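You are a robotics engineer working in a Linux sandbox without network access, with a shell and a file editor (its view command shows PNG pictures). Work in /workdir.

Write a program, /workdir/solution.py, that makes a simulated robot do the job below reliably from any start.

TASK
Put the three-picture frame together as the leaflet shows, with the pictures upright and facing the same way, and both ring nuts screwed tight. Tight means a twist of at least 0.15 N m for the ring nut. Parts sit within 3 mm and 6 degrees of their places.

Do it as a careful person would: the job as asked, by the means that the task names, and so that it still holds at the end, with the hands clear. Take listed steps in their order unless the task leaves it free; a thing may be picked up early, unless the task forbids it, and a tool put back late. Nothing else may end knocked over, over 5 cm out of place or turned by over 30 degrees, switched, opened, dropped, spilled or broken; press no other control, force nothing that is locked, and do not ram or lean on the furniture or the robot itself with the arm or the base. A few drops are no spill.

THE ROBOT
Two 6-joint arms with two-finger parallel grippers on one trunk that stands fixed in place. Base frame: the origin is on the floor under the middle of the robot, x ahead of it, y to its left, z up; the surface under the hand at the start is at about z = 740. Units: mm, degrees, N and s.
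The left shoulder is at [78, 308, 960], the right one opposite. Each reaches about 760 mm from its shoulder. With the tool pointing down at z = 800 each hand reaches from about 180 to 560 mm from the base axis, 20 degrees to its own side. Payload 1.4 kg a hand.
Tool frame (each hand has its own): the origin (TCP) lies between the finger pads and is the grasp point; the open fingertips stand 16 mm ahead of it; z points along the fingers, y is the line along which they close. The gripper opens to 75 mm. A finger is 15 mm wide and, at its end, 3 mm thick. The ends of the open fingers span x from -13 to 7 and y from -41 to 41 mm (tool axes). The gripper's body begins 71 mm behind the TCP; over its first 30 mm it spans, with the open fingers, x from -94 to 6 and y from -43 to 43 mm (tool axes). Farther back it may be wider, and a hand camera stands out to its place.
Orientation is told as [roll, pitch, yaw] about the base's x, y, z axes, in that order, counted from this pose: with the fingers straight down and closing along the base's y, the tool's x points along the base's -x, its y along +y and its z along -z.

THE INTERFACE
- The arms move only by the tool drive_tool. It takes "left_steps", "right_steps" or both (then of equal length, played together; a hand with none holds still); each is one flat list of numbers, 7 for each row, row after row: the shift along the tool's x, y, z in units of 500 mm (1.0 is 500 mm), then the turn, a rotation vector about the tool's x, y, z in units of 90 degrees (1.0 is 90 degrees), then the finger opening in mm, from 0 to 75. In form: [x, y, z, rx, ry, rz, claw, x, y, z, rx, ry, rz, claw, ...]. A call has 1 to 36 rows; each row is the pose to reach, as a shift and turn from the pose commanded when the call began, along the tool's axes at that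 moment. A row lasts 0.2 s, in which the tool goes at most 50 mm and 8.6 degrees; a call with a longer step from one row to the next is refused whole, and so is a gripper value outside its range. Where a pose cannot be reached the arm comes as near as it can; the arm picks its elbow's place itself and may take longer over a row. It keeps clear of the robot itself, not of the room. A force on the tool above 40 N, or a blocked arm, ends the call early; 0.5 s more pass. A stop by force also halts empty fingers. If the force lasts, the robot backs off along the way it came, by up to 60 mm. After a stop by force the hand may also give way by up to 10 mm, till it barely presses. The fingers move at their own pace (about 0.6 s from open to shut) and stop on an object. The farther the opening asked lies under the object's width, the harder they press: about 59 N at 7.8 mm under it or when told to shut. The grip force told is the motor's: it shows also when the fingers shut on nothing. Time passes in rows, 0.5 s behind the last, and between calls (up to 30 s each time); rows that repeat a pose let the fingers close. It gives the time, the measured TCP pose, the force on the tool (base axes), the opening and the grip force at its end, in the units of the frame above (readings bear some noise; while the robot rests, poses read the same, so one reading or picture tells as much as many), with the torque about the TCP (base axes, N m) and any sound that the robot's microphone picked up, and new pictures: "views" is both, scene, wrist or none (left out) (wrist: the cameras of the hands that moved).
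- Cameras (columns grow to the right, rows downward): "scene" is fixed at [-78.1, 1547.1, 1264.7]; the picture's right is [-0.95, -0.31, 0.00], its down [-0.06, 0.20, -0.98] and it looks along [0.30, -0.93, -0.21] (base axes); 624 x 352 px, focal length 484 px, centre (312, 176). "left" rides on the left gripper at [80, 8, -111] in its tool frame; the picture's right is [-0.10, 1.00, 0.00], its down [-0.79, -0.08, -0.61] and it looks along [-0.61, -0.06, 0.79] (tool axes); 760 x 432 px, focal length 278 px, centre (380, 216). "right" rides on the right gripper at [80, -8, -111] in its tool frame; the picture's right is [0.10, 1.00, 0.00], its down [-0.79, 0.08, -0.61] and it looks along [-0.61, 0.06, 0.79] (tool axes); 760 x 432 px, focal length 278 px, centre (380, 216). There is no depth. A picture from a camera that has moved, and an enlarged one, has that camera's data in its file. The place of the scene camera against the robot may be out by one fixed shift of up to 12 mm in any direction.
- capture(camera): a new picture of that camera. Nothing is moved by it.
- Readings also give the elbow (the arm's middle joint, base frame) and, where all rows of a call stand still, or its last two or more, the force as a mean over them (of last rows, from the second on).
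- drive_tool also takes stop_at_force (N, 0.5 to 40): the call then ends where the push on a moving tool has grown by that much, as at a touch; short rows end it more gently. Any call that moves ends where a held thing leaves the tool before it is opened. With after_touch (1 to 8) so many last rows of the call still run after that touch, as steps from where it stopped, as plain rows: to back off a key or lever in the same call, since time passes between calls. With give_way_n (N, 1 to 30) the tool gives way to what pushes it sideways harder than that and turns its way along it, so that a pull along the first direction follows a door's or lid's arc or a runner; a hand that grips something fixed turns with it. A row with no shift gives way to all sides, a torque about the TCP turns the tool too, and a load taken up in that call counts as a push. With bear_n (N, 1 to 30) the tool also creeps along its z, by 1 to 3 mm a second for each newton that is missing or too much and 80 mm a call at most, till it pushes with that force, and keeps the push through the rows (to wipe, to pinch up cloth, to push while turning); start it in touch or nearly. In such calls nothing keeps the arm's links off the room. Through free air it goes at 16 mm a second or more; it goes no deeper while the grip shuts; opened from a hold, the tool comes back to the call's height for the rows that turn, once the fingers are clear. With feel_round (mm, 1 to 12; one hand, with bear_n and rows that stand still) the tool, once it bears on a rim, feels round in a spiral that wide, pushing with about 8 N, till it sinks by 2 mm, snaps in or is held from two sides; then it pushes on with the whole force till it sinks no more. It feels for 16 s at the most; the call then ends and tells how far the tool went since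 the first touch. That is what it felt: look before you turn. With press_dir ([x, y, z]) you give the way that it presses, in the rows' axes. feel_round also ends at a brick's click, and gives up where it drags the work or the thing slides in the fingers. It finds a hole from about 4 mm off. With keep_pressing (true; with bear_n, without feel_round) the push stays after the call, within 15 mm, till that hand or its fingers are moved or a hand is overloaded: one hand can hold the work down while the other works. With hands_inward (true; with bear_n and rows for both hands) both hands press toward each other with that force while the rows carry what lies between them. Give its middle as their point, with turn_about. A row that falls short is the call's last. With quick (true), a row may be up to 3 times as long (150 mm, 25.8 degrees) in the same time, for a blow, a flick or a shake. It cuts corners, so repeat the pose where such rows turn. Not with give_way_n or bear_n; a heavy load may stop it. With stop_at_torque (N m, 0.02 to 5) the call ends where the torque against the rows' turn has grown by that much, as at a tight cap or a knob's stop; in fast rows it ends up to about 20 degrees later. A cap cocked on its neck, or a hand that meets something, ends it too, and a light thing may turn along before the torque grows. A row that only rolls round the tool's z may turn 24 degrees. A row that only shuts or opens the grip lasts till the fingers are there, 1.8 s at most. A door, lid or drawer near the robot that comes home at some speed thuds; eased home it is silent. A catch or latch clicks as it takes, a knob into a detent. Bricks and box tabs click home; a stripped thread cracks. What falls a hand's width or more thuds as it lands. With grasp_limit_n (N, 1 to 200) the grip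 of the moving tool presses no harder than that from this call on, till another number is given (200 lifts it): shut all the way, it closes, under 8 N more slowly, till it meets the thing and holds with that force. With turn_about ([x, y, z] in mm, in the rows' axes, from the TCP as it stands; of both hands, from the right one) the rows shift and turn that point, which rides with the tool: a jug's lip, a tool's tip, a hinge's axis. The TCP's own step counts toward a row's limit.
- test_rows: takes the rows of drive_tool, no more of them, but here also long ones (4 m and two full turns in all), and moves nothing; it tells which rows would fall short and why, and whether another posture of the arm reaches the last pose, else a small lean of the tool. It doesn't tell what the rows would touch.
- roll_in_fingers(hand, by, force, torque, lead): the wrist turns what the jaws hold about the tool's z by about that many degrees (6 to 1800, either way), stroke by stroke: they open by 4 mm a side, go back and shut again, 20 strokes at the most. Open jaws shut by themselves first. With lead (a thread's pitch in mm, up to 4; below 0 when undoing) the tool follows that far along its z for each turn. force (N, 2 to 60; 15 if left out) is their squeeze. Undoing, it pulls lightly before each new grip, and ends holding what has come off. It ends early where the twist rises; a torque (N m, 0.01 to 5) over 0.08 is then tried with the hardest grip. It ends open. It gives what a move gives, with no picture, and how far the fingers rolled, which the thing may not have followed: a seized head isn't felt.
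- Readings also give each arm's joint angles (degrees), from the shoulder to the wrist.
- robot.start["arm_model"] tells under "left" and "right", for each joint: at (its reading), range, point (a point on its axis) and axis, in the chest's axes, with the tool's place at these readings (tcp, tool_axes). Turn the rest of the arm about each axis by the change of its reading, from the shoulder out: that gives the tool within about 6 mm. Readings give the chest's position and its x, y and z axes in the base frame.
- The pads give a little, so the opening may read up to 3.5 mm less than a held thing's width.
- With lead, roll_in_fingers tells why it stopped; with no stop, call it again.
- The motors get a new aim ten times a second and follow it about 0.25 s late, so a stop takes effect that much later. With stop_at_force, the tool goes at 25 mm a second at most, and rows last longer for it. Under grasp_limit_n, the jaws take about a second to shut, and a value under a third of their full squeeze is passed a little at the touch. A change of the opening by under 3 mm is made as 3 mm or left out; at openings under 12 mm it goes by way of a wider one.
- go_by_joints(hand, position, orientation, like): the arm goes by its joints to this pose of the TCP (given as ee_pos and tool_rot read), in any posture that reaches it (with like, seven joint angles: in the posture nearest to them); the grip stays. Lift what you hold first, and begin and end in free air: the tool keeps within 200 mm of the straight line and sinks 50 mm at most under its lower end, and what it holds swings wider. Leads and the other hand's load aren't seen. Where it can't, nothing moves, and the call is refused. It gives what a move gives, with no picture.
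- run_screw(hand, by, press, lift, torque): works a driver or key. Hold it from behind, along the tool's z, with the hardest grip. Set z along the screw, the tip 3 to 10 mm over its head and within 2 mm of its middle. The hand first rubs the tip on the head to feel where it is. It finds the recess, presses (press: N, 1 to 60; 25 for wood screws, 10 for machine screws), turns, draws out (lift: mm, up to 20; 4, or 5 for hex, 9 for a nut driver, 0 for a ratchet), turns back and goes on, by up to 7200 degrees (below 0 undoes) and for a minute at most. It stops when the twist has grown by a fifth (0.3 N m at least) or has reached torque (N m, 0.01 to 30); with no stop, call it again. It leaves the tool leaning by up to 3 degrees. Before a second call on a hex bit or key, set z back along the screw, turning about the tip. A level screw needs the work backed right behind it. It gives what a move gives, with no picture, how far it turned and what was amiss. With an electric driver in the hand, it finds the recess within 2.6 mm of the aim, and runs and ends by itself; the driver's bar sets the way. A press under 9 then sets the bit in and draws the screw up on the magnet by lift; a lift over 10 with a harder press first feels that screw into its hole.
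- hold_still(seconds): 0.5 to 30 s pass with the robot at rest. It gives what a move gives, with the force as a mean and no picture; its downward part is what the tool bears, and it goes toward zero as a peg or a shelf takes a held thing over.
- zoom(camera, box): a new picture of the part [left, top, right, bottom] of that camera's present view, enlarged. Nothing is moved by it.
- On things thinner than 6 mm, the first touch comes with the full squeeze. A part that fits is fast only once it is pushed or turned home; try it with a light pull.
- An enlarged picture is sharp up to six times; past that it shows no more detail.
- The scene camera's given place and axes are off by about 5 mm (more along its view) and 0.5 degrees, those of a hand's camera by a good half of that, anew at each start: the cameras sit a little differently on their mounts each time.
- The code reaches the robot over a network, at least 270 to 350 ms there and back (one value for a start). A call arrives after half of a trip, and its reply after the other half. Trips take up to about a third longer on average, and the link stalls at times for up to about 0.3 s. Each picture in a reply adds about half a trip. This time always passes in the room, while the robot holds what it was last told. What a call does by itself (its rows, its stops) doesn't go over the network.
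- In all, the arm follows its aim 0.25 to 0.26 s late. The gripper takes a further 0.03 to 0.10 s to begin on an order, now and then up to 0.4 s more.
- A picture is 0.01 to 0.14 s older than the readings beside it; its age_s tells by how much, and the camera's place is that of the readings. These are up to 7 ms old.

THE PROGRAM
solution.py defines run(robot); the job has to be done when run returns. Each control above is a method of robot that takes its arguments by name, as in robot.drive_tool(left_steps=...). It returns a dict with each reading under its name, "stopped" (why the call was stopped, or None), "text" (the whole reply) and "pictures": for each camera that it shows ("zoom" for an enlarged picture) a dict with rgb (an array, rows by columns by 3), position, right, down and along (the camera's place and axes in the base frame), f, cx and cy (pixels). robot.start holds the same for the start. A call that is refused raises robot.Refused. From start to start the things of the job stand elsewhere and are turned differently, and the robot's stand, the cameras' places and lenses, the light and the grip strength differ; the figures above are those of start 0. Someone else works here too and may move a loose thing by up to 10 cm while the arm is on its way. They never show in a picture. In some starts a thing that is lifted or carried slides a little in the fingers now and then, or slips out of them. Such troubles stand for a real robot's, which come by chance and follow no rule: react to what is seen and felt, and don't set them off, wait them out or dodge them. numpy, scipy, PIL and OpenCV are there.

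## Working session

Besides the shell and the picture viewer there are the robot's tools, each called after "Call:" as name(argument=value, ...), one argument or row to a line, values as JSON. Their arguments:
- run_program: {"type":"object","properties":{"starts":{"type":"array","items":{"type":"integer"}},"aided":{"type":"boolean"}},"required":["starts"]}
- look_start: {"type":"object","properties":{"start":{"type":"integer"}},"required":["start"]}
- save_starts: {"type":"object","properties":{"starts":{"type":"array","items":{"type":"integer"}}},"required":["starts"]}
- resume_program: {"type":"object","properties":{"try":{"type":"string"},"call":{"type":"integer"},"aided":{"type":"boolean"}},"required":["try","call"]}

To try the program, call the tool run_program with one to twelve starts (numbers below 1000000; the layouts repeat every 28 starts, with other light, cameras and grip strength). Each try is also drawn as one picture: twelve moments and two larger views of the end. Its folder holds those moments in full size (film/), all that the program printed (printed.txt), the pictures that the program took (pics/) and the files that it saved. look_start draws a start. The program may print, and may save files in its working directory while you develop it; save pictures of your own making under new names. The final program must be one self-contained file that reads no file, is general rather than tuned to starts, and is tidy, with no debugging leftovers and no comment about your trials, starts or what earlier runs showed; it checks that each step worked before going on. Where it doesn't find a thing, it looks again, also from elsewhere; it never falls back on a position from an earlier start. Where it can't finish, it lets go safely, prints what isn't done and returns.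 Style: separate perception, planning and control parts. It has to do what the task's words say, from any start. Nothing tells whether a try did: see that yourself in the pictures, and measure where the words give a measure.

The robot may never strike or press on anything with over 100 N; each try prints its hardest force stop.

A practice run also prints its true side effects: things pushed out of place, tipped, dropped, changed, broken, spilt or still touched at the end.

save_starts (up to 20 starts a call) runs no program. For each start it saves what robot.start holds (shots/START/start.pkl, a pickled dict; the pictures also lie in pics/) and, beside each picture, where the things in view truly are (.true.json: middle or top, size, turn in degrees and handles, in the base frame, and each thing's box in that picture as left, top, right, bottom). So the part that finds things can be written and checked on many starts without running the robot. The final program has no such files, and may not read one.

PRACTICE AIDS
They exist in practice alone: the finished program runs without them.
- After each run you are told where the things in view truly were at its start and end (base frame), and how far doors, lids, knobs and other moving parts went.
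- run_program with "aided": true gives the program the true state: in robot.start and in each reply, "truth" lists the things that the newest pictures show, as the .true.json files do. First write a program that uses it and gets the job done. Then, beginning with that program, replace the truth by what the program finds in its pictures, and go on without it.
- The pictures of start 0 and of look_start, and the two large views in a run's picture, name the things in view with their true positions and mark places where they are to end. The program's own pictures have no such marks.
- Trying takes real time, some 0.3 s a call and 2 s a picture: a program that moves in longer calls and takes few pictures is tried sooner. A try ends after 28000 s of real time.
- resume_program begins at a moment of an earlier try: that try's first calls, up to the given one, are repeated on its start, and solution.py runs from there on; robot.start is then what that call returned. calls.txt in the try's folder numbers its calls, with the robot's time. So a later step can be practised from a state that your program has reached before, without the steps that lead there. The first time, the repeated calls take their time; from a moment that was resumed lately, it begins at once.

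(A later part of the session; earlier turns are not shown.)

```bash
cd /workdir; cat src/p50_map.py src/p60_plan.py src/p61_grips.py
```

```text
# ======================================================================================================================
# Perception: one Kalman filter over the errors of both arms and the poses of all things
# ======================================================================================================================

class Hand:
    """Where a tool truly is: its arm's readings, put right by what has been learned of that arm.

    The errors are a nudge of each joint's seat, the joints' sag under the arm's weight, their backlash, a nudge of
    the tool that holds only near the present posture, and a nudge of the camera on its mount.
    """
    SEATS, SAG, BACKLASH, DRIFT, MOUNT = slice(0, 36), slice(36, 42), slice(42, 48), slice(48, 54), slice(54, 60)
    USUAL_TORQUES = np.array([0, 9, 5.5, 0.4, 0, 0])
    DRIFT_DOUBT = spread([0.8] * 3, [0.2] * 3)
    DOUBT = block_diag(spread(9, 3, 4, 0.6, 0.6, 0.8), spread(0.5, 0.4, 0.5, 0.3, 1.0, 0.2), spread(0.5, 0.4, 1.0, 0.2, 0.8, 0.25),
                       spread(0.5, 0.4, 2.4, 0.1, 2.0, 0.1), spread(1.3, 0.4, 0.5, 1.4, 0.25, 0.1), spread(1.3, 1.8, 4.0, 0.25, 0.1, 1.7),
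                       spread(0.01, 0.04, 0.4, 0.4, 0.5, 0.01), spread(0.04, 0.03, 0.03, 0.02, 0.04, 0.03),
                       DRIFT_DOUBT, spread([2.6] * 3, [0.25] * 3))

    def __init__(self, side):
        self.side, self.block = side, None
        self.errors = np.zeros(len(self.DOUBT))
        self.errors[self.BACKLASH] = 0.13, 0.03, 0.0, 0.0, 0.06, 0.03
        self.reading, self.play, self.opening = None, np.zeros(6), WIDEST

    @property
    def joints(self):
        return self.reading + self.errors[self.BACKLASH] * self.play

    def links(self, q):
        sag = self.errors[self.SAG] * (weight_torques(self.side, q) - self.USUAL_TORQUES)
        return links(self.side, q + sag, pose(JOINT_PLACES) @ nudge(self.errors[self.SEATS].reshape(6, 6)))

    def tool_at(self, q):
        return self.links(q)[..., 6, :, :] @ nudge(self.errors[self.DRIFT])

    def joints_for(self, T):
        """The joint angles that truly put the tool at T; NaN where it cannot be reached."""
        q = joints_for(self.side, T, loosely=True)
        for last in (False, False, True):
            q = joints_for(self.side, tool_at(self.side, q) @ inv(self.tool_at(q)) @ T, loosely=not last)
        return q

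    @property
    def pose(self):
        return self.tool_at(self.joints)

    @property
    def mount(self):
        return camera_mount(self.side) @ nudge(self.errors[self.MOUNT])

    @property
    def camera(self):
        return self.pose @ self.mount

    def jacobian(self, size):
        poses, J = self.links(self.joints), joint_jacobian(self.side, self.joints)
        seats = [adjoint(inv(poses[6]) @ joint @ inv(rotation)) for joint, rotation in zip(poses, joint_turns(self.side, self.joints))]
        load = weight_torques(self.side, self.joints) - self.USUAL_TORQUES
        H = np.zeros((6, size))
        H[:, self.block] = np.hstack(seats + [J * load, J * self.play, np.eye(6), np.zeros((6, 6))])
        return H

    def camera_jacobian(self, size):
        H = adjoint(inv(self.mount)) @ self.jacobian(size)
        H[:, self.block][:, self.MOUNT] = np.eye(6)
        return H

    def correct(self, step):
        self.errors += step


class Thing:
    """A thing of some kind, at a place on its carrier: a hand, another thing, or None for the table."""

    def __init__(self, kind, place, carrier=None):
        self.kind, self.place, self.carrier, self.block = kind, place, carrier, None

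    @property
    def pose(self):
        return self.place if self.carrier is None else self.carrier.pose @ self.place

    def jacobian(self, size):
        H = np.zeros((6, size)) if self.carrier is None else adjoint(inv(self.place)) @ self.carrier.jacobian(size)
        H[:, self.block] = np.eye(6)
        return H

    def correct(self, step):
        self.place = self.place @ nudge(step)


class Map:
    """The two hands, the things, and the joint covariance of all that is unknown about them."""
    FIT_FLOOR = spread([0.08] * 3, [0.08] * 3)

    def __init__(self):
        self.P, self.things = np.zeros((0, 0)), []
        self.hands = {side: Hand(side) for side in SENSE}
        for hand in self.hands.values():
            self._enter(hand, Hand.DOUBT)

    def _enter(self, body, doubt):
        body.block = slice(len(self.P), len(self.P) + len(doubt))
        self.P = block_diag(self.P, doubt)

    def add(self, kind, place, doubt, carrier=None):
        thing = Thing(kind, place, carrier)
        self._enter(thing, doubt)
        self.things.append(thing)
        return thing

    def remove(self, thing):
        self.things.remove(thing)

    def put(self, thing, place, doubt, carrier=None):
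        """Forgets what was known of a thing's place and starts from this one."""
        thing.place, thing.carrier = place, carrier
        self.P[thing.block], self.P[:, thing.block] = 0, 0
        self.P[thing.block, thing.block] = doubt

    def hand_over(self, thing, carrier):
        """Lets a thing ride on another carrier from now on, where it is."""
        place, H = (thing.pose, thing.jacobian(len(self.P))) if carrier is None else self.relative(thing, carrier)[:2]
        self.P[thing.block] = H @ self.P
        self.P[:, thing.block] = self.P @ H.T
        thing.place, thing.carrier = place, carrier

    def loosen(self, thing, doubt):
        self.P[thing.block, thing.block] += doubt

    def moved(self, hand, degrees):
        """The error that was local to a hand's posture fades as the arm leaves that posture."""
        keep = np.exp(-degrees / 30)
        drift = slice(hand.block.start + Hand.DRIFT.start, hand.block.start + Hand.DRIFT.stop)
        hand.errors[Hand.DRIFT] *= keep
        self.P[drift] *= keep
        self.P[:, drift] *= keep
        self.P[drift, drift] += (1 - keep ** 2) * Hand.DRIFT_DOUBT

    def jolted(self, hand):
        """A hand that bears on something lies a little elsewhere than its joints tell."""
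        self.P[hand.block, hand.block][Hand.DRIFT, Hand.DRIFT] += Hand.DRIFT_DOUBT

    def _update(self, H, gain, pull):
        """A Kalman step in information form: `pull` is the measurement times its information `gain`."""
        lever = self.P @ H.T @ np.linalg.inv(np.eye(len(H)) + gain @ H @ self.P @ H.T)
        step = lever @ pull
        self.P = self.P - lever @ gain @ H @ self.P
        self.P = (self.P + self.P.T) / 2
        for body in [*self.hands.values(), *self.things]:
            body.correct(step[body.block])

    def relative(self, body, base):
        """A body's pose on another body, the rows that tie its nudge to the state, and its covariance."""
        place = inv(base.pose) @ body.pose
        H = body.jacobian(len(self.P)) - adjoint(inv(place)) @ base.jacobian(len(self.P))
        return place, H, H @ self.P @ H.T

    def expect(self, body, hand):
        """The same for a body's pose in a hand's camera."""
        seen = inv(hand.camera) @ body.pose
        H = body.jacobian(len(self.P)) - adjoint(inv(seen)) @ hand.camera_jacobian(len(self.P))
        return seen, H, H @ self.P @ H.T + 1e-6 * np.eye(6)

    def saw(self, body, hand, fit):
        """Takes in a fit that was made with the present expectation as its prior."""
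        seen, H, doubt = self.expect(body, hand)
        temper = np.linalg.inv(5 * np.eye(6) + fit.information @ self.FIT_FLOOR)
        self._update(H, temper @ fit.information, temper @ (fit.information + np.linalg.inv(doubt)) @ offset(seen, fit.seen))

    def rests(self, thing, point, height, sigma, base=None):
        """Takes in that a point of a thing is at this height, over the floor or over another thing's origin."""
        place, H = (thing.pose, thing.jacobian(len(self.P))) if base is None else self.relative(thing, base)[:2]
        row = np.r_[place[2, :3], np.radians(np.cross(point, place[2, :3]))][None] @ H
        self._update(row, np.eye(1) / sigma ** 2, np.array([height - apply(place, point)[2]]) / sigma ** 2)

    def blockers(self, hand, but=None):
        """What may hide something from a hand's camera."""
        back = inv(hand.camera)
        found = [(back @ other.pose, gripper_boxes(other.opening), 0.7 if other is hand else 4.0)
                 for other in self.hands.values() if other is not but]
        return found + [(back @ thing.pose, thing.kind.screen, 0.5) for thing in self.things if thing is not but]


# ======================================================================================================================
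# Planning: clearance, routes and viewpoints
# ======================================================================================================================

class Trouble(Exception):
    """A step cannot go on as planned."""


Grip = namedtuple("Grip", "tool width opening cost sink", defaults=[0.0])
Move = namedtuple("Move", "cost hand grip place final")

TRUNK = np.array([((-200, -380, 0), (120, 380, 1100))], float)
ARM_BOXES = {1: np.array([((-45, -45, -45), (45, 45, 309))], float), 2: np.array([((-45, -45, -45), (290, 45, 105))], float)}


def box_distance(points, boxes):
    """How far points lie outside the nearest box; below zero inside one."""
    beyond = np.maximum(boxes[:, 0] - points[..., None, :], points[..., None, :] - boxes[:, 1])
    return (np.linalg.norm(np.maximum(beyond, 0), axis=-1) + np.minimum(beyond.max(-1), 0)).min(-1)


def strain(q):
    """How near a posture is to a straight elbow or to the end of a joint's range; infinite where there is none."""
    room = np.minimum(q - JOINT_RANGES[0], JOINT_RANGES[1] - q) / (15, 15, 45, 15, 15, 12)
    return np.nan_to_num(np.square(np.maximum(1 - room, 0)).sum(-1), nan=np.inf)


def joint_path(side, corners, length=32.0, degrees=6.0):
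    """Joint angles, row by row, along straight joint-space legs; the tool starts and stops softly."""
    fine = np.concatenate([np.linspace(a, b, 40)[bool(k):] for k, (a, b) in enumerate(zip(corners, corners[1:]))])
    steps = offset(tool_at(side, fine[:-1]), tool_at(side, fine[1:]))
    rows = np.r_[0, np.cumsum(np.maximum(np.linalg.norm(steps[:, :3], axis=1) / length, np.linalg.norm(steps[:, 3:], axis=1) / degrees))]
    pace = np.ones(int(rows[-1]) + 3)
    pace[[0, -1]], pace[[1, -2]] = 0.3, 0.7
    marks = np.cumsum(pace) / pace.sum() * rows[-1]
    return np.stack([np.interp(marks, rows, column) for column in fine.T], 1)


class Planner:
    """Finds poses and routes that are within reach and clear of everything on the map."""
    DETOUR = 0.45

    def __init__(self, world):
        self.world = world

    def clearance(self, T, balls, but=()):
        """For each pose, the gap between balls that ride on it and the table and the things that are not carried."""
        points = apply(T, balls[:, :3])
        gap = points[..., 2] - TABLE + FLOOR_GIVE
        for thing in self.world.things:
            if thing not in but and not isinstance(thing.carrier, Hand):
                local = apply(inv(thing.pose), points)
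                around = np.array([thing.kind.bounds[:, 0].min(0), thing.kind.bounds[:, 1].max(0)])
                near = np.all((local > around[0] - 90) & (local < around[1] + 90), -1)
                gap[near] = np.minimum(gap[near], box_distance(local[near], thing.kind.bounds))
        return (gap - balls[:, 3]).min(-1)

    def elbow_room(self, hand, q):
        """For each posture, the gap between the hand with its forearm and the rest of the robot."""
        poses = hand.links(q)
        balls = gripper_balls(hand.opening)[::3]
        forearm = np.array([(x, 0, 55) for x in (60, 130, 190, 245)], float)
        points = np.concatenate([apply(poses[:, 6], balls[:, :3]), apply(poses[:, 2], forearm)], 1)
        other = next(h for h in self.world.hands.values() if h is not hand)
        theirs = other.links(other.joints)
        bulk = np.array([((-94, -62, -260), (110, 62, -50)), ((-60, -50, -50), (8, 50, 16))], float)
        gap = np.min([box_distance(apply(inv(theirs[k]), points), boxes) for k, boxes in {6: bulk, **ARM_BOXES}.items()], 0)
        gap = (gap - np.r_[balls[:, 3], [45] * 4]).min(1)
        return np.minimum(gap, (box_distance(points[:, :-4], TRUNK) - balls[:, 3]).min(1))

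    def bulk(self, hand):
        """The balls of a hand and of what it carries."""
        loads = [np.c_[apply(t.place, t.kind.balls[:, :3]), t.kind.balls[:, 3]] for t in self.world.things if t.carrier is hand]
        return np.concatenate([gripper_balls(hand.opening)] + loads)

    def raised(self, hand, q, height):
        """Postures that take the tool straight up, and draw it in toward the shoulder where it has to be."""
        T = tool_at(hand.side, q)
        inward = unit((shoulder(hand.side) - T[:3, 3]) * (1, 1, 0))
        for drawn in (0, 0.3, 0.6, 1.0):
            way = joints_for(hand.side, pose(np.outer(np.linspace(0, height, 1 + height // 25), drawn * inward + EZ)) @ T)
            if np.isfinite(way).all():
                return [q, *way[1:]]
        return [q]

    def route(self, hand, goal):
        """Joint angles that lead to the posture `goal`, over the things if the straight way is not clear."""
        if not np.isfinite(goal).all():
            raise Trouble(f"the {hand.side} arm cannot reach")
        start, balls = hand.joints, self.bulk(hand)
        ends = np.minimum(self.clearance(hand.tool_at(np.array([start, goal])), balls), 20)
        options = []
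        for first, last in sorted(itertools.product((0, 50, 100, 150), repeat=2), key=sum):
            corners = self.raised(hand, start, first) + self.raised(hand, goal, last)[::-1]
            probe = joint_path(hand.side, corners, 8.0, 3.0)
            poses = hand.tool_at(probe)
            aside = [np.linalg.norm(poses[:, :2, 3] - poses[k, :2, 3], axis=1) + np.abs(probe - probe[k])[:, 4:].max(1) for k in (0, -1)]
            wanted = np.minimum(np.minimum(ends[0] + 0.3 * aside[0], ends[1] + 0.3 * aside[1]) - 2, 20)
            short = max((wanted - self.clearance(poses, balls)).max(), (15 - self.elbow_room(hand, probe[::3])).max())
            if short <= 0:
                return joint_path(hand.side, corners)
            options.append((short, corners))
        short, corners = min(options, key=lambda option: option[0])
        note('ROUTE short', short)
        if short > 10:
            raise Trouble(f"the {hand.side} arm has no clear way")
        return joint_path(hand.side, corners)

    def viewpoint(self, hand, point, distance, wanted=None, room=25.0):
        """A posture in which the camera sees a point past the fingertips, if given looking along `wanted`."""
        azimuth = np.degrees(np.arctan2(*(point - shoulder(hand.side))[1::-1]))
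        swing, lean, roll, far = (g.ravel() for g in np.meshgrid(np.arange(-90, 91, 30), np.arange(-10, 61, 10),
                                                                 np.arange(-90, 91, 30), (1.0, 1.25, 1.6)))
        R = turn(2, azimuth + swing) @ turn(1, -lean) @ turn(2, roll) @ FINGERS_DOWN
        ray = unit(np.array([-0.36, 0, 1]))
        poses = pose(point) @ R @ pose(-hand.mount[:3, 3] - np.outer(distance * far, ray))
        q = hand.joints_for(poses)
        cost = 0.5 * strain(q) + np.abs(q - hand.joints).max(1) / 150 + 2 * (far - 1)
        cost += 3 * (1 - (R[:, :3, :3] @ ray) @ unit(np.array([0.5, 0, -1]) if wanted is None else wanted))
        balls = self.bulk(hand)
        for k in np.argsort(np.nan_to_num(cost, nan=np.inf))[:min(200, np.isfinite(cost).sum())]:
            if self.clearance(poses[k:k + 1], balls)[0] > room and self.elbow_room(hand, q[k:k + 1])[0] > 40:
                return q[k]
        raise Trouble(f"the {hand.side} camera cannot be brought there")

    def effort(self, hand, places, grips, but=(), gap=3.0):
        """How awkward each grip is on a thing at these places (the first is where it is taken or let go), with the
        hand's way in and way up; infinite where it is impossible."""
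        tools = stack([places])[None] @ stack([grip.tool for grip in grips])[:, None]
        ways = np.concatenate([tools, tools[:, :1] @ shift(z=-45), shift(z=25) @ tools[:, -1:]], 1)
        strains = strain(hand.joints_for(ways))
        cost = strains.mean(1) + 3 * strains[:, :-2].max(1)
        for k in np.flatnonzero(np.isfinite(cost)):
            room = self.clearance(ways[k], gripper_balls(grips[k].opening), but).min()
            cost[k] += np.inf if room < gap else 0.2 * np.exp((gap - room) / 5)
        return cost

    def next_move(self, thing, grips, goals, spots=(), last_hand=None):
        """The first move on the easiest way to one of the goals, by way of spots on the table where that is needed:
        the cost of the whole way, the hand, the grip, and where to put the thing."""
        hands = list(self.world.hands.values())
        own = [thing] + [rider for rider in self.world.things if rider.carrier is thing]

        def efforts(places, but):
            return np.array([[self.effort(hand, place, grips, but) for hand in hands] for place in places])

        base = np.array([grip.cost for grip in grips])
        here = efforts([thing.pose], [thing])[0] + base
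        places, there, rest = list(goals), efforts(goals, own), np.zeros(len(goals))
        there[:, [last_hand not in (None, hand) for hand in hands]] = np.inf
        if (here + there).min() > self.DETOUR and len(spots):
            places, there = places + list(spots), np.concatenate([there, efforts(spots, own)])
            rest = np.r_[rest, np.full(len(spots), np.inf)]
            for _ in range(3):
                onward = (there + rest[:, None, None]).min(0) + base
                rest[len(goals):] = (there[len(goals):] + onward).min((1, 2)) + self.DETOUR
        total = here + there + rest[:, None, None]
        place, hand, grip = np.unravel_index(total.argmin(), total.shape)
        return Move(total.min(), hands[hand], grips[grip], stack([places[place]])[0], place < len(goals))


def grip_at(point, frame, lean, bite=0.0):
    """The tool's pose with its fingers `lean` degrees off the frame's -z, and `point` `bite` mm ahead of the TCP."""
    return pose(point) @ frame @ turn(1, -lean) @ FINGERS_DOWN @ shift(z=-bite)


def post_grips():
    by_grooves = [Grip(grip_at((0, 0, 70), turn(2, yaw), lean), 17.9, 42, (lean - 15) ** 2 / 4000 + 0.4 * (lean < 0))
                  for yaw in (0, 180) for lean in range(-30, 51, 10)]
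    by_faces = [Grip(grip_at((0, 0, 70), turn(2, yaw), lean), 20.0, 42, 0.1 + (lean - 5) ** 2 / 2500 + 0.4 * (lean < 0))
                for yaw in (90, 270) for lean in range(-30, 51, 10)]
    return by_grooves + by_faces


def card_grips():
    return [Grip(grip_at((0, 0, 60), np.eye(4), lean, 8), 70.0, WIDEST, (lean - 25) ** 2 / 2000) for lean in range(5, 51, 5)]


def head_grips():
    return [Grip(grip_at((0, 0, 8), turn(2, yaw) @ shift(x=along), lean, 11.5 - lean / 12), 34.0, 56, (lean - 20) ** 2 / 3000 + (along / 130) ** 2)
            for yaw in (90, 270) for along in (0, -35, -70) for lean in range(0, 41, 10)]


RING = np.array([0, 0, 25.2])
LYING = shift(z=11.15) @ turn(1, 105)


def lying_grip(point, frame, lean, width, opening, cost):
    """A grip on a point of a nut that lies as LYING tells, with the lowest fingertip just over the floor."""
    tool = grip_at(apply(LYING, point), frame, lean, 10)
    tips = apply(tool, gripper_balls(width + 6)[:, :3])
    lowest = tips[np.abs(tips[:, 2] - tips[:, 2].min()) < 0.5].mean(0)
    aside = (apply(LYING, point) - lowest) @ frame[:3, 0] * frame[:3, 0] * (1, 1, 0) * min(abs(lean) / 30, 1) * (0.9 if lean > 0 else 0.3)
    return Grip(inv(LYING) @ pose(aside) @ shift(z=0.7 - lowest[2]) @ tool, width, opening, cost, 1.5)


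def lying_nut_grips():
    """Grips across the barrel, to move a lying nut, and across the ring, to stand it up."""
    barrel = [lying_grip((0, 0, 6), turn(2, 180) @ turn(0, roll), lean, 16.0, 30, (lean ** 2 + 2 * roll ** 2) / 12000)
              for lean in (-15, 0, 15, 30, 40) for roll in (-30, -15, 0, 15, 30)]
    ring = [lying_grip(RING, turn(2, yaw + skew), lean, 24.0, 42, 0.1 + skew ** 2 / 4000)
            for yaw, lean in ((180, 44), (180, 30), (0, -32), (0, 0), (0, 20), (0, 35), (0, 44)) for skew in (-20, 0, 20)]
    return barrel + ring


def turning_grip(yaw, lean):
    """A grip from above on an upright nut: on its barrel, or at a yaw of 0 or 180 on the edges of its ring."""
    return Grip(grip_at((0, 0, 8), turn(2, yaw), lean, 16), 16.0 if yaw % 180 else 24.0, 44, lean ** 2 / 4000 + 0.1 * (yaw % 180 == 0))
```

```bash
cd /workdir; cat src/p70_ctrl.py src/p80_skills.py
```

```text
# ======================================================================================================================
# Control: the link to the robot, and arms that make up for their own friction
# ======================================================================================================================

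class Link:
    """Makes the calls, and hands every reading on to the map."""

    def __init__(self, robot, world):
        self.robot, self.world = robot, world
        self.read(robot.start)

    def call(self, control, **arguments):
        try:
            reply = getattr(self.robot, control)(**arguments)
        except self.robot.Refused as refusal:
            raise Trouble(f"{control} was refused: {refusal}") from refusal
        self.read(reply)
        return reply

    def read(self, reply):
        for side, hand in self.world.hands.items():
            if side + "_ee_pos" not in reply:
                continue
            q = np.delete(np.array(reply[side + "_joint angles"], float), 2)
            tool = pose(reply[side + "_ee_pos"], Rotation.from_euler("xyz", reply[side + "_tool_rot"], degrees=True).as_matrix())
            J = joint_jacobian(side, q)
            q += np.linalg.solve(J.T @ J + 0.5 * np.eye(6), J.T @ offset(tool_at(side, q), tool @ FINGERS_DOWN))
            if hand.reading is not None:
                hand.play = np.clip(hand.play - (q - hand.reading) / 0.15, -1, 1)
                self.world.moved(hand, np.abs(q - hand.reading).max())
            hand.reading, hand.opening = q, float(reply[side + "_grip_width"])


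class Arm:
    """Moves one hand. A joint stops short of its command by a lag that depends on the way it last went;
    the commands lead by that lag, which is learned as the arm moves."""
    FRICTION = np.array([0.38, 0.8, 0.68, 0.42, 0.42, 0.4])

    def __init__(self, link, hand):
        self.link, self.hand, self.side = link, hand, hand.side
        self.commanded, self.jaws, self.in_step = None, WIDEST, False
        self.centre, self.band = np.zeros(6), self.FRICTION.copy()

    def synchronise(self):
        """Gives the arm an absolute command, so that the rows that follow start from a known pose."""
        self.commanded = tool_at(self.side, self.hand.reading + self.centre)
        angles = Rotation.from_matrix((self.commanded @ inv(FINGERS_DOWN))[:3, :3]).as_euler("xyz", degrees=True)
        self.link.call("go_by_joints", hand=self.side, position=self.commanded[:3, 3].tolist(), orientation=angles.tolist())
        self.in_step = True

    def send(self, poses, jaws=None, **options):
        """Commands these poses, a row each. A stop is trouble unless one of the options asks for it."""
        jaws = np.broadcast_to(self.jaws if jaws is None else jaws, len(poses))
        while len(poses):
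            rows = np.c_[offset(self.commanded, poses) / (500, 500, 500, 90, 90, 90), jaws][:36]
            rows = rows[np.maximum.accumulate(np.linalg.norm(rows[:, 3:6], axis=1)) < 1.9]
            reply = self.link.call("drive_tool", **{self.side + "_steps": rows.ravel().tolist()}, **options)
            self.commanded, self.jaws = poses[len(rows) - 1], float(rows[-1, 6])
            poses, jaws = poses[len(rows):], jaws[len(rows):]
            if reply["stopped"]:
                self.commanded, self.in_step = tool_at(self.side, self.hand.reading), False
                if options.keys() & {"feel_round", "stop_at_torque"}:
                    break
                raise Trouble(f"the {self.side} arm was stopped: {reply['stopped']}")
        return reply

    def follow(self, path, learn=0.4, **options):
        """Takes the joints along a path. Where nothing is in the way, the share `learn` of the miss corrects the lag."""
        hand, path = self.hand, np.asarray(path, float)
        if not np.isfinite(path).all():
            raise Trouble(f"the {self.side} arm cannot reach")
        anchor = hand.joints
        way, run, aims = np.zeros(6), np.zeros(6), []
        for q in path:
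            going = np.abs(q - anchor) > np.where(way == np.sign(q - anchor), 0.0, 0.03)
            turned = going & (np.sign(q - anchor) != way)
            run = np.where(turned, 0, run) + going * np.abs(q - anchor)
            way, anchor = np.where(going, np.sign(q - anchor), way), np.where(going, q, anchor)
            aims.append(anchor + way * self.band * np.interp(run, (0, 0.1, 0.8, 2), (0.2, 0.62, 0.8, 1)))
        poses = tool_at(self.side, np.array(aims) + self.centre)
        reply = self.send(stack([self.commanded @ nudge(offset(self.commanded, poses[0]) / 2), poses]), **options)
        hand.play = np.where(run > 1.0, -way, hand.play)
        short = learn * np.clip(anchor - hand.joints, -1, 1) * (run > 0.5)
        self.centre += 0.8 * short
        self.band = np.clip(self.band + 0.2 * short * way, 0.6 * self.FRICTION, 1.5 * self.FRICTION)
        return reply

    def glide(self, *goals, pace=6.0, about=(0, 0, 0), **options):
        """Goes through the tool poses on straight lines for the tool's point `about`, by `pace` mm a row.
        A wrist joint that would only stick and slip is held still, and the big joints make up for it."""
        hand, point = self.hand, pose(about)
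        corners = [T @ point for T in (hand.pose, *goals)]
        poses = []
        for a, b in zip(corners, corners[1:]):
            d = offset(a, b)
            count = int(max(np.linalg.norm(d[:3]) / pace, np.linalg.norm(d[3:]) / min(0.6 * pace, 5.0))) + 1
            poses.append(a @ nudge(np.outer(np.arange(1, count + 1) / count, d)) @ inv(point))
        path = hand.joints_for(stack(poses))
        still = (np.abs(path - hand.joints).max(0) < 0.55) & (np.arange(6) > 2)
        J = (adjoint(inv(point)) @ joint_jacobian(self.side, hand.joints))[:3]
        withheld = (path - hand.joints) * still
        path = path - withheld + np.pad(withheld @ np.linalg.solve(J[:, :3], J).T, ((0, 0), (0, 3)))
        return self.follow(path, **options)

    def trim(self, step):
        """Turns some joints by small angles. Each swings out first, so that it always comes in from the same side."""
        out = -np.array([1.2, 1.8, 1.8, 2, 2, 2.5]) * (step != 0)
        self.follow(self.hand.joints + step + np.outer((0.7, 1, 1, 0.75, 0.5, 0.3, 0.15, 0.05, 0), out), learn=0.7)

    def dip(self, degrees):
        """Lowers the tool by the shoulder alone: the other joints stay stuck, so the way is known exactly."""
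        self.follow(self.hand.joints + np.outer(np.linspace(0.2, 1, 5), degrees * np.eye(6)[1]), learn=0)

    def set_jaws(self, opening, rows=3, **options):
        return self.send(stack([self.commanded] * rows), opening, **options)


class Eye:
    """Takes pictures with one hand's camera and corrects the map by them."""

    def __init__(self, link, hand):
        self.link, self.world, self.hand = link, link.world, hand
        first = Shot(link.robot.start["pictures"][hand.side])
        self.focal, self.size = first.f, first.size

    def shoot(self, points=None, margin=12.0):
        """The whole picture, or the closest enlargement that shows these points with a margin in mm."""
        if points is not None:
            seen = apply(inv(self.hand.camera), np.reshape(points, (-1, 3)))
            pixels = self.focal * seen[:, :2] / np.maximum(seen[:, 2:], 1) + self.size / 2
            rim = self.focal * margin / max(seen[:, 2].min(), 50)
            half = self.size / 2 * max(1 / 6, ((np.ptp(pixels, axis=0) + 2 * rim) / self.size).max())
            if half[0] < 0.42 * self.size[0]:
                middle = np.clip((pixels.min(0) + pixels.max(0)) / 2, half, self.size - half)
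                reply = self.link.call("zoom", camera=self.hand.side, box=np.r_[middle - half, middle + half].tolist())
                return Shot(reply["pictures"]["zoom"])
        return Shot(self.link.call("capture", camera=self.hand.side)["pictures"][self.hand.side])

    def fit(self, shot, body, shape=None, least=0.55):
        """Fits a thing where it is expected, and corrects the map if enough of its outline is found there."""
        seen, _, doubt = self.world.expect(body, self.hand)
        fit = fit_shape(shape or body.kind.shape, seen, shot, self.world.blockers(self.hand, body), doubt)
        step = offset(seen, fit.seen)
        fit.found = fit.support > least and fit.pieces >= 8 and step @ np.linalg.solve(doubt, step) < 60
        if fit.found:
            self.world.saw(body, self.hand, fit)
        return fit


# ======================================================================================================================
# Control: skills
# ======================================================================================================================

class Worker:
    """Looks at things, takes them, carries them and lowers them into places."""

    def __init__(self, robot):
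        self.world = Map()
        self.link, self.planner = Link(robot, self.world), Planner(self.world)
        self.left, self.right = self.hands = tuple(self.world.hands.values())
        self.arms = {hand: Arm(self.link, hand) for hand in self.hands}
        self.eyes = {hand: Eye(self.link, hand) for hand in self.hands}

    def other(self, hand):
        return self.left if hand is self.right else self.right

    def go(self, hand, q):
        if not self.arms[hand].in_step:
            self.arms[hand].synchronise()
        self.arms[hand].follow(self.planner.route(hand, q))

    def park(self, hand):
        q = joints_for(hand.side, shift(260, -430 * SENSE[hand.side], 1000) @ FINGERS_DOWN)
        if np.abs(q - hand.joints).max() > 3:
            self.go(hand, q)

    def calibrate(self, hand):
        """Finds where the camera sits on the hand, from the fingers that it sees."""
        for opening in (30, 48):
            self.arms[hand].set_jaws(opening)
            shot = self.eyes[hand].shoot(apply(hand.pose, [(0, -opening / 2, 5), (0, opening / 2, 5)]))
            self.eyes[hand].fit(shot, hand, finger_shape(hand.opening))

    def look(self, hand, thing, *others, also=np.zeros((0, 3)), margin=10.0):
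        """Fits a thing, and others with it, in the closest picture that the camera gives from where it is."""
        shot = self.eyes[hand].shoot(np.r_[apply(thing.pose, thing.kind.balls[:, :3]), also], margin)
        return [self.eyes[hand].fit(shot, body).found for body in (*others, thing)][-1]

    def take(self, hand, thing, grip):
        arm = self.arms[hand]
        self.park(self.other(hand))
        arm.set_jaws(grip.opening, 1)
        self.go(hand, hand.joints_for(thing.pose @ grip.tool @ shift(z=-45)))
        if not self.look(hand, thing, margin=15):
            raise Trouble(f"the {thing.kind.name} is not where it was")
        room = min((grip.opening - grip.width) / 2 - 1.5, 3.0)
        for _ in range(4):
            arm.glide(thing.pose @ grip.tool @ shift(z=-22), pace=8, learn=0.7)
            self.look(hand, thing)
            note('  near', offset(thing.pose @ grip.tool @ shift(z=-22), hand.pose))
            if abs(offset(hand.pose, thing.pose @ grip.tool @ shift(z=-22))[1]) < room:
                break
            arm.glide(thing.pose @ grip.tool @ shift(z=-40), pace=10, learn=0)
        arm.glide(shift(z=-grip.sink) @ thing.pose @ grip.tool, pace=7, learn=0)
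        for rider in self.world.things:
            if rider.carrier is thing:
                self.world.hand_over(rider, None)
        miss = offset(thing.pose @ grip.tool, hand.pose)
        arm.set_jaws(0, 2)
        note('take', thing.kind.name, hand.side, 'miss', miss, 'width', hand.opening)
        if abs(hand.opening + 1.0 - grip.width) > 2.5:
            raise Trouble(f"the {thing.kind.name} is not in the fingers")
        lever = adjoint(grip.tool)
        self.world.put(thing, inv(grip.tool @ nudge(miss * (1, 0, 1, 0, 1, 0))), lever @ (spread(2, 1, 2, 5, 8, 5) if thing.kind is NUT else spread(1, 0.3, 1, 0.4, 1.5, 0.4)) @ lever.T, hand)
        arm.glide(shift(z=25) @ hand.pose, pace=8, learn=0)
        self.check_hold(thing)

    def check_hold(self, thing, *others, **framing):
        """Looks at a thing in the fingers, where it may have slid."""
        lever = adjoint(inv(thing.place))
        self.world.loosen(thing, lever @ spread(0.3, 0.05, 0.3, 0.1, 0.5, 0.1) @ lever.T)
        if not self.look(thing.carrier, thing, *others, **framing):
            self.world.loosen(thing, lever @ spread(4, 0.3, 4, 1, 8, 1) @ lever.T)
            if not self.look(thing.carrier, thing, margin=25):
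                raise Trouble(f"the {thing.kind.name} is not seen in the fingers")

    def carry(self, thing, place):
        self.go(thing.carrier, thing.carrier.joints_for(place @ inv(thing.place)))

    def let_go(self, thing, opening, base=None):
        hand = thing.carrier
        self.world.hand_over(thing, base)
        self.world.loosen(thing, spread([1] * 3, [1] * 3))
        self.arms[hand].set_jaws(opening, 3)
        self.arms[hand].glide(hand.pose @ shift(z=-40), pace=10, learn=0)

    def put_down(self, thing, place, opening):
        hand = thing.carrier
        self.carry(thing, shift(z=20) @ place)
        self.check_hold(thing)
        for depth in (5, 9, 13):
            self.arms[hand].glide(shift(z=-depth) @ place @ inv(thing.place), pace=4, learn=0)
            note('put down', depth, thing.pose[:3, 3] - place[:3, 3])
            if thing.pose[2, 3] - place[2, 3] > 2.5 - depth:
                break
        self.let_go(thing, opening)

    def fetch(self, thing, grips, goals, spots=(), last_hand=None):
        """Gets a thing into a hand in such a way that it can be brought to one of the goals."""
        for _ in range(4):
            move = self.planner.next_move(thing, grips, goals, spots, last_hand)
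            note('move', thing.kind.name, '%.2f' % move.cost, move.hand.side, 'lean %.0f' % (180 - tilt_of(move.grip.tool)), move.grip.width, move.place[:3, 3], move.final)
            if not np.isfinite(move.cost):
                break
            self.take(move.hand, thing, move.grip)
            if move.final:
                return move
            self.put_down(thing, move.place, move.grip.opening)
            self.look(move.hand, thing)
        raise Trouble(f"no way was found to take the {thing.kind.name}")

    def aim(self, thing, base, place, points, look, within, height=8.0):
        """Hovers a held thing over its pose `place` on `base`, such that a dip of the shoulder brings its `points`
        `within` so many mm (along x and y) of where they are then. `look()` brings the map up to date.
        Returns the degrees of dip for each mm, and the height that the thing hovers at."""
        hand = thing.carrier
        arm, joints = self.arms[hand], [0, 1, 2, 5][:2 + len(points)]

        def misses(q):
            now, lower = (apply(inv(base.pose) @ hand.tool_at(q + dip * np.eye(6)[1]) @ thing.place, points) for dip in (0, 1))
            away = now - apply(place, points)
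            aside = (away - (lower - now) * away[:, 2:] / (lower - now)[:, 2:])[:, :2]
            return np.r_[(aside / within).ravel(), (away[:, 2].min() - height) / 3], (now - lower)[:, 2].mean()

        arm.glide(*(base.pose @ shift(z=np.array([height + 10, height + 2])) @ place @ inv(thing.place)), about=apply(thing.place, points).mean(0))
        look()
        trims, fresh = 0, True
        while trims < 14:
            miss = misses(hand.joints)[0]
            note('  aim', trims, 'seen' if fresh else '    ', miss[:-1].reshape(-1, 2).ravel() * np.tile(within, len(points)), 'h %.1f' % (height + 3 * miss[-1]), offset(base.pose @ place, thing.pose)[3:])
            if np.abs(miss).max() < 1 + 0.06 * trims:
                if fresh:
                    break
                look()
                fresh = True
                continue
            J = np.array([misses(hand.joints + 0.1 * np.eye(6)[k])[0] - miss for k in joints]).T / 0.1
            choices = [list(some) for count in range(1, len(joints) + 1) for some in itertools.combinations(range(len(joints)), count)]
            steps = [-np.linalg.solve(J[:, some].T @ J[:, some] + 0.05 * np.eye(len(some)), J[:, some].T @ miss) for some in choices]
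            best = np.argmin([np.linalg.norm(miss + J[:, some] @ step) + 0.3 * len(some) for some, step in zip(choices, steps)])
            step = np.eye(6)[joints][choices[best]].T @ np.clip(steps[best], -3, 3)
            before = hand.joints
            arm.trim(step)
            note('      trim', step, hand.joints - before - step)
            trims, fresh = trims + 1, False
        miss, sink = misses(hand.joints)
        return 1 / sink, height + 3 * miss[-1]

    def peck(self, thing, base, place, points, look, within, depth):
        rate, height = self.aim(thing, base, place, points, look, within)
        self.arms[thing.carrier].dip(rate * (height + depth))
        note('  PECK c%d' % CALLS[0], *(apply(inv(base.pose) @ thing.pose, points) - apply(place, points)))

    def lower(self, thing, base, places, about=(0, 0, 0), pace=4.0):
        self.arms[thing.carrier].glide(*(base.pose @ stack(places) @ inv(thing.place)), about=apply(thing.place, about), pace=pace, learn=0)
```

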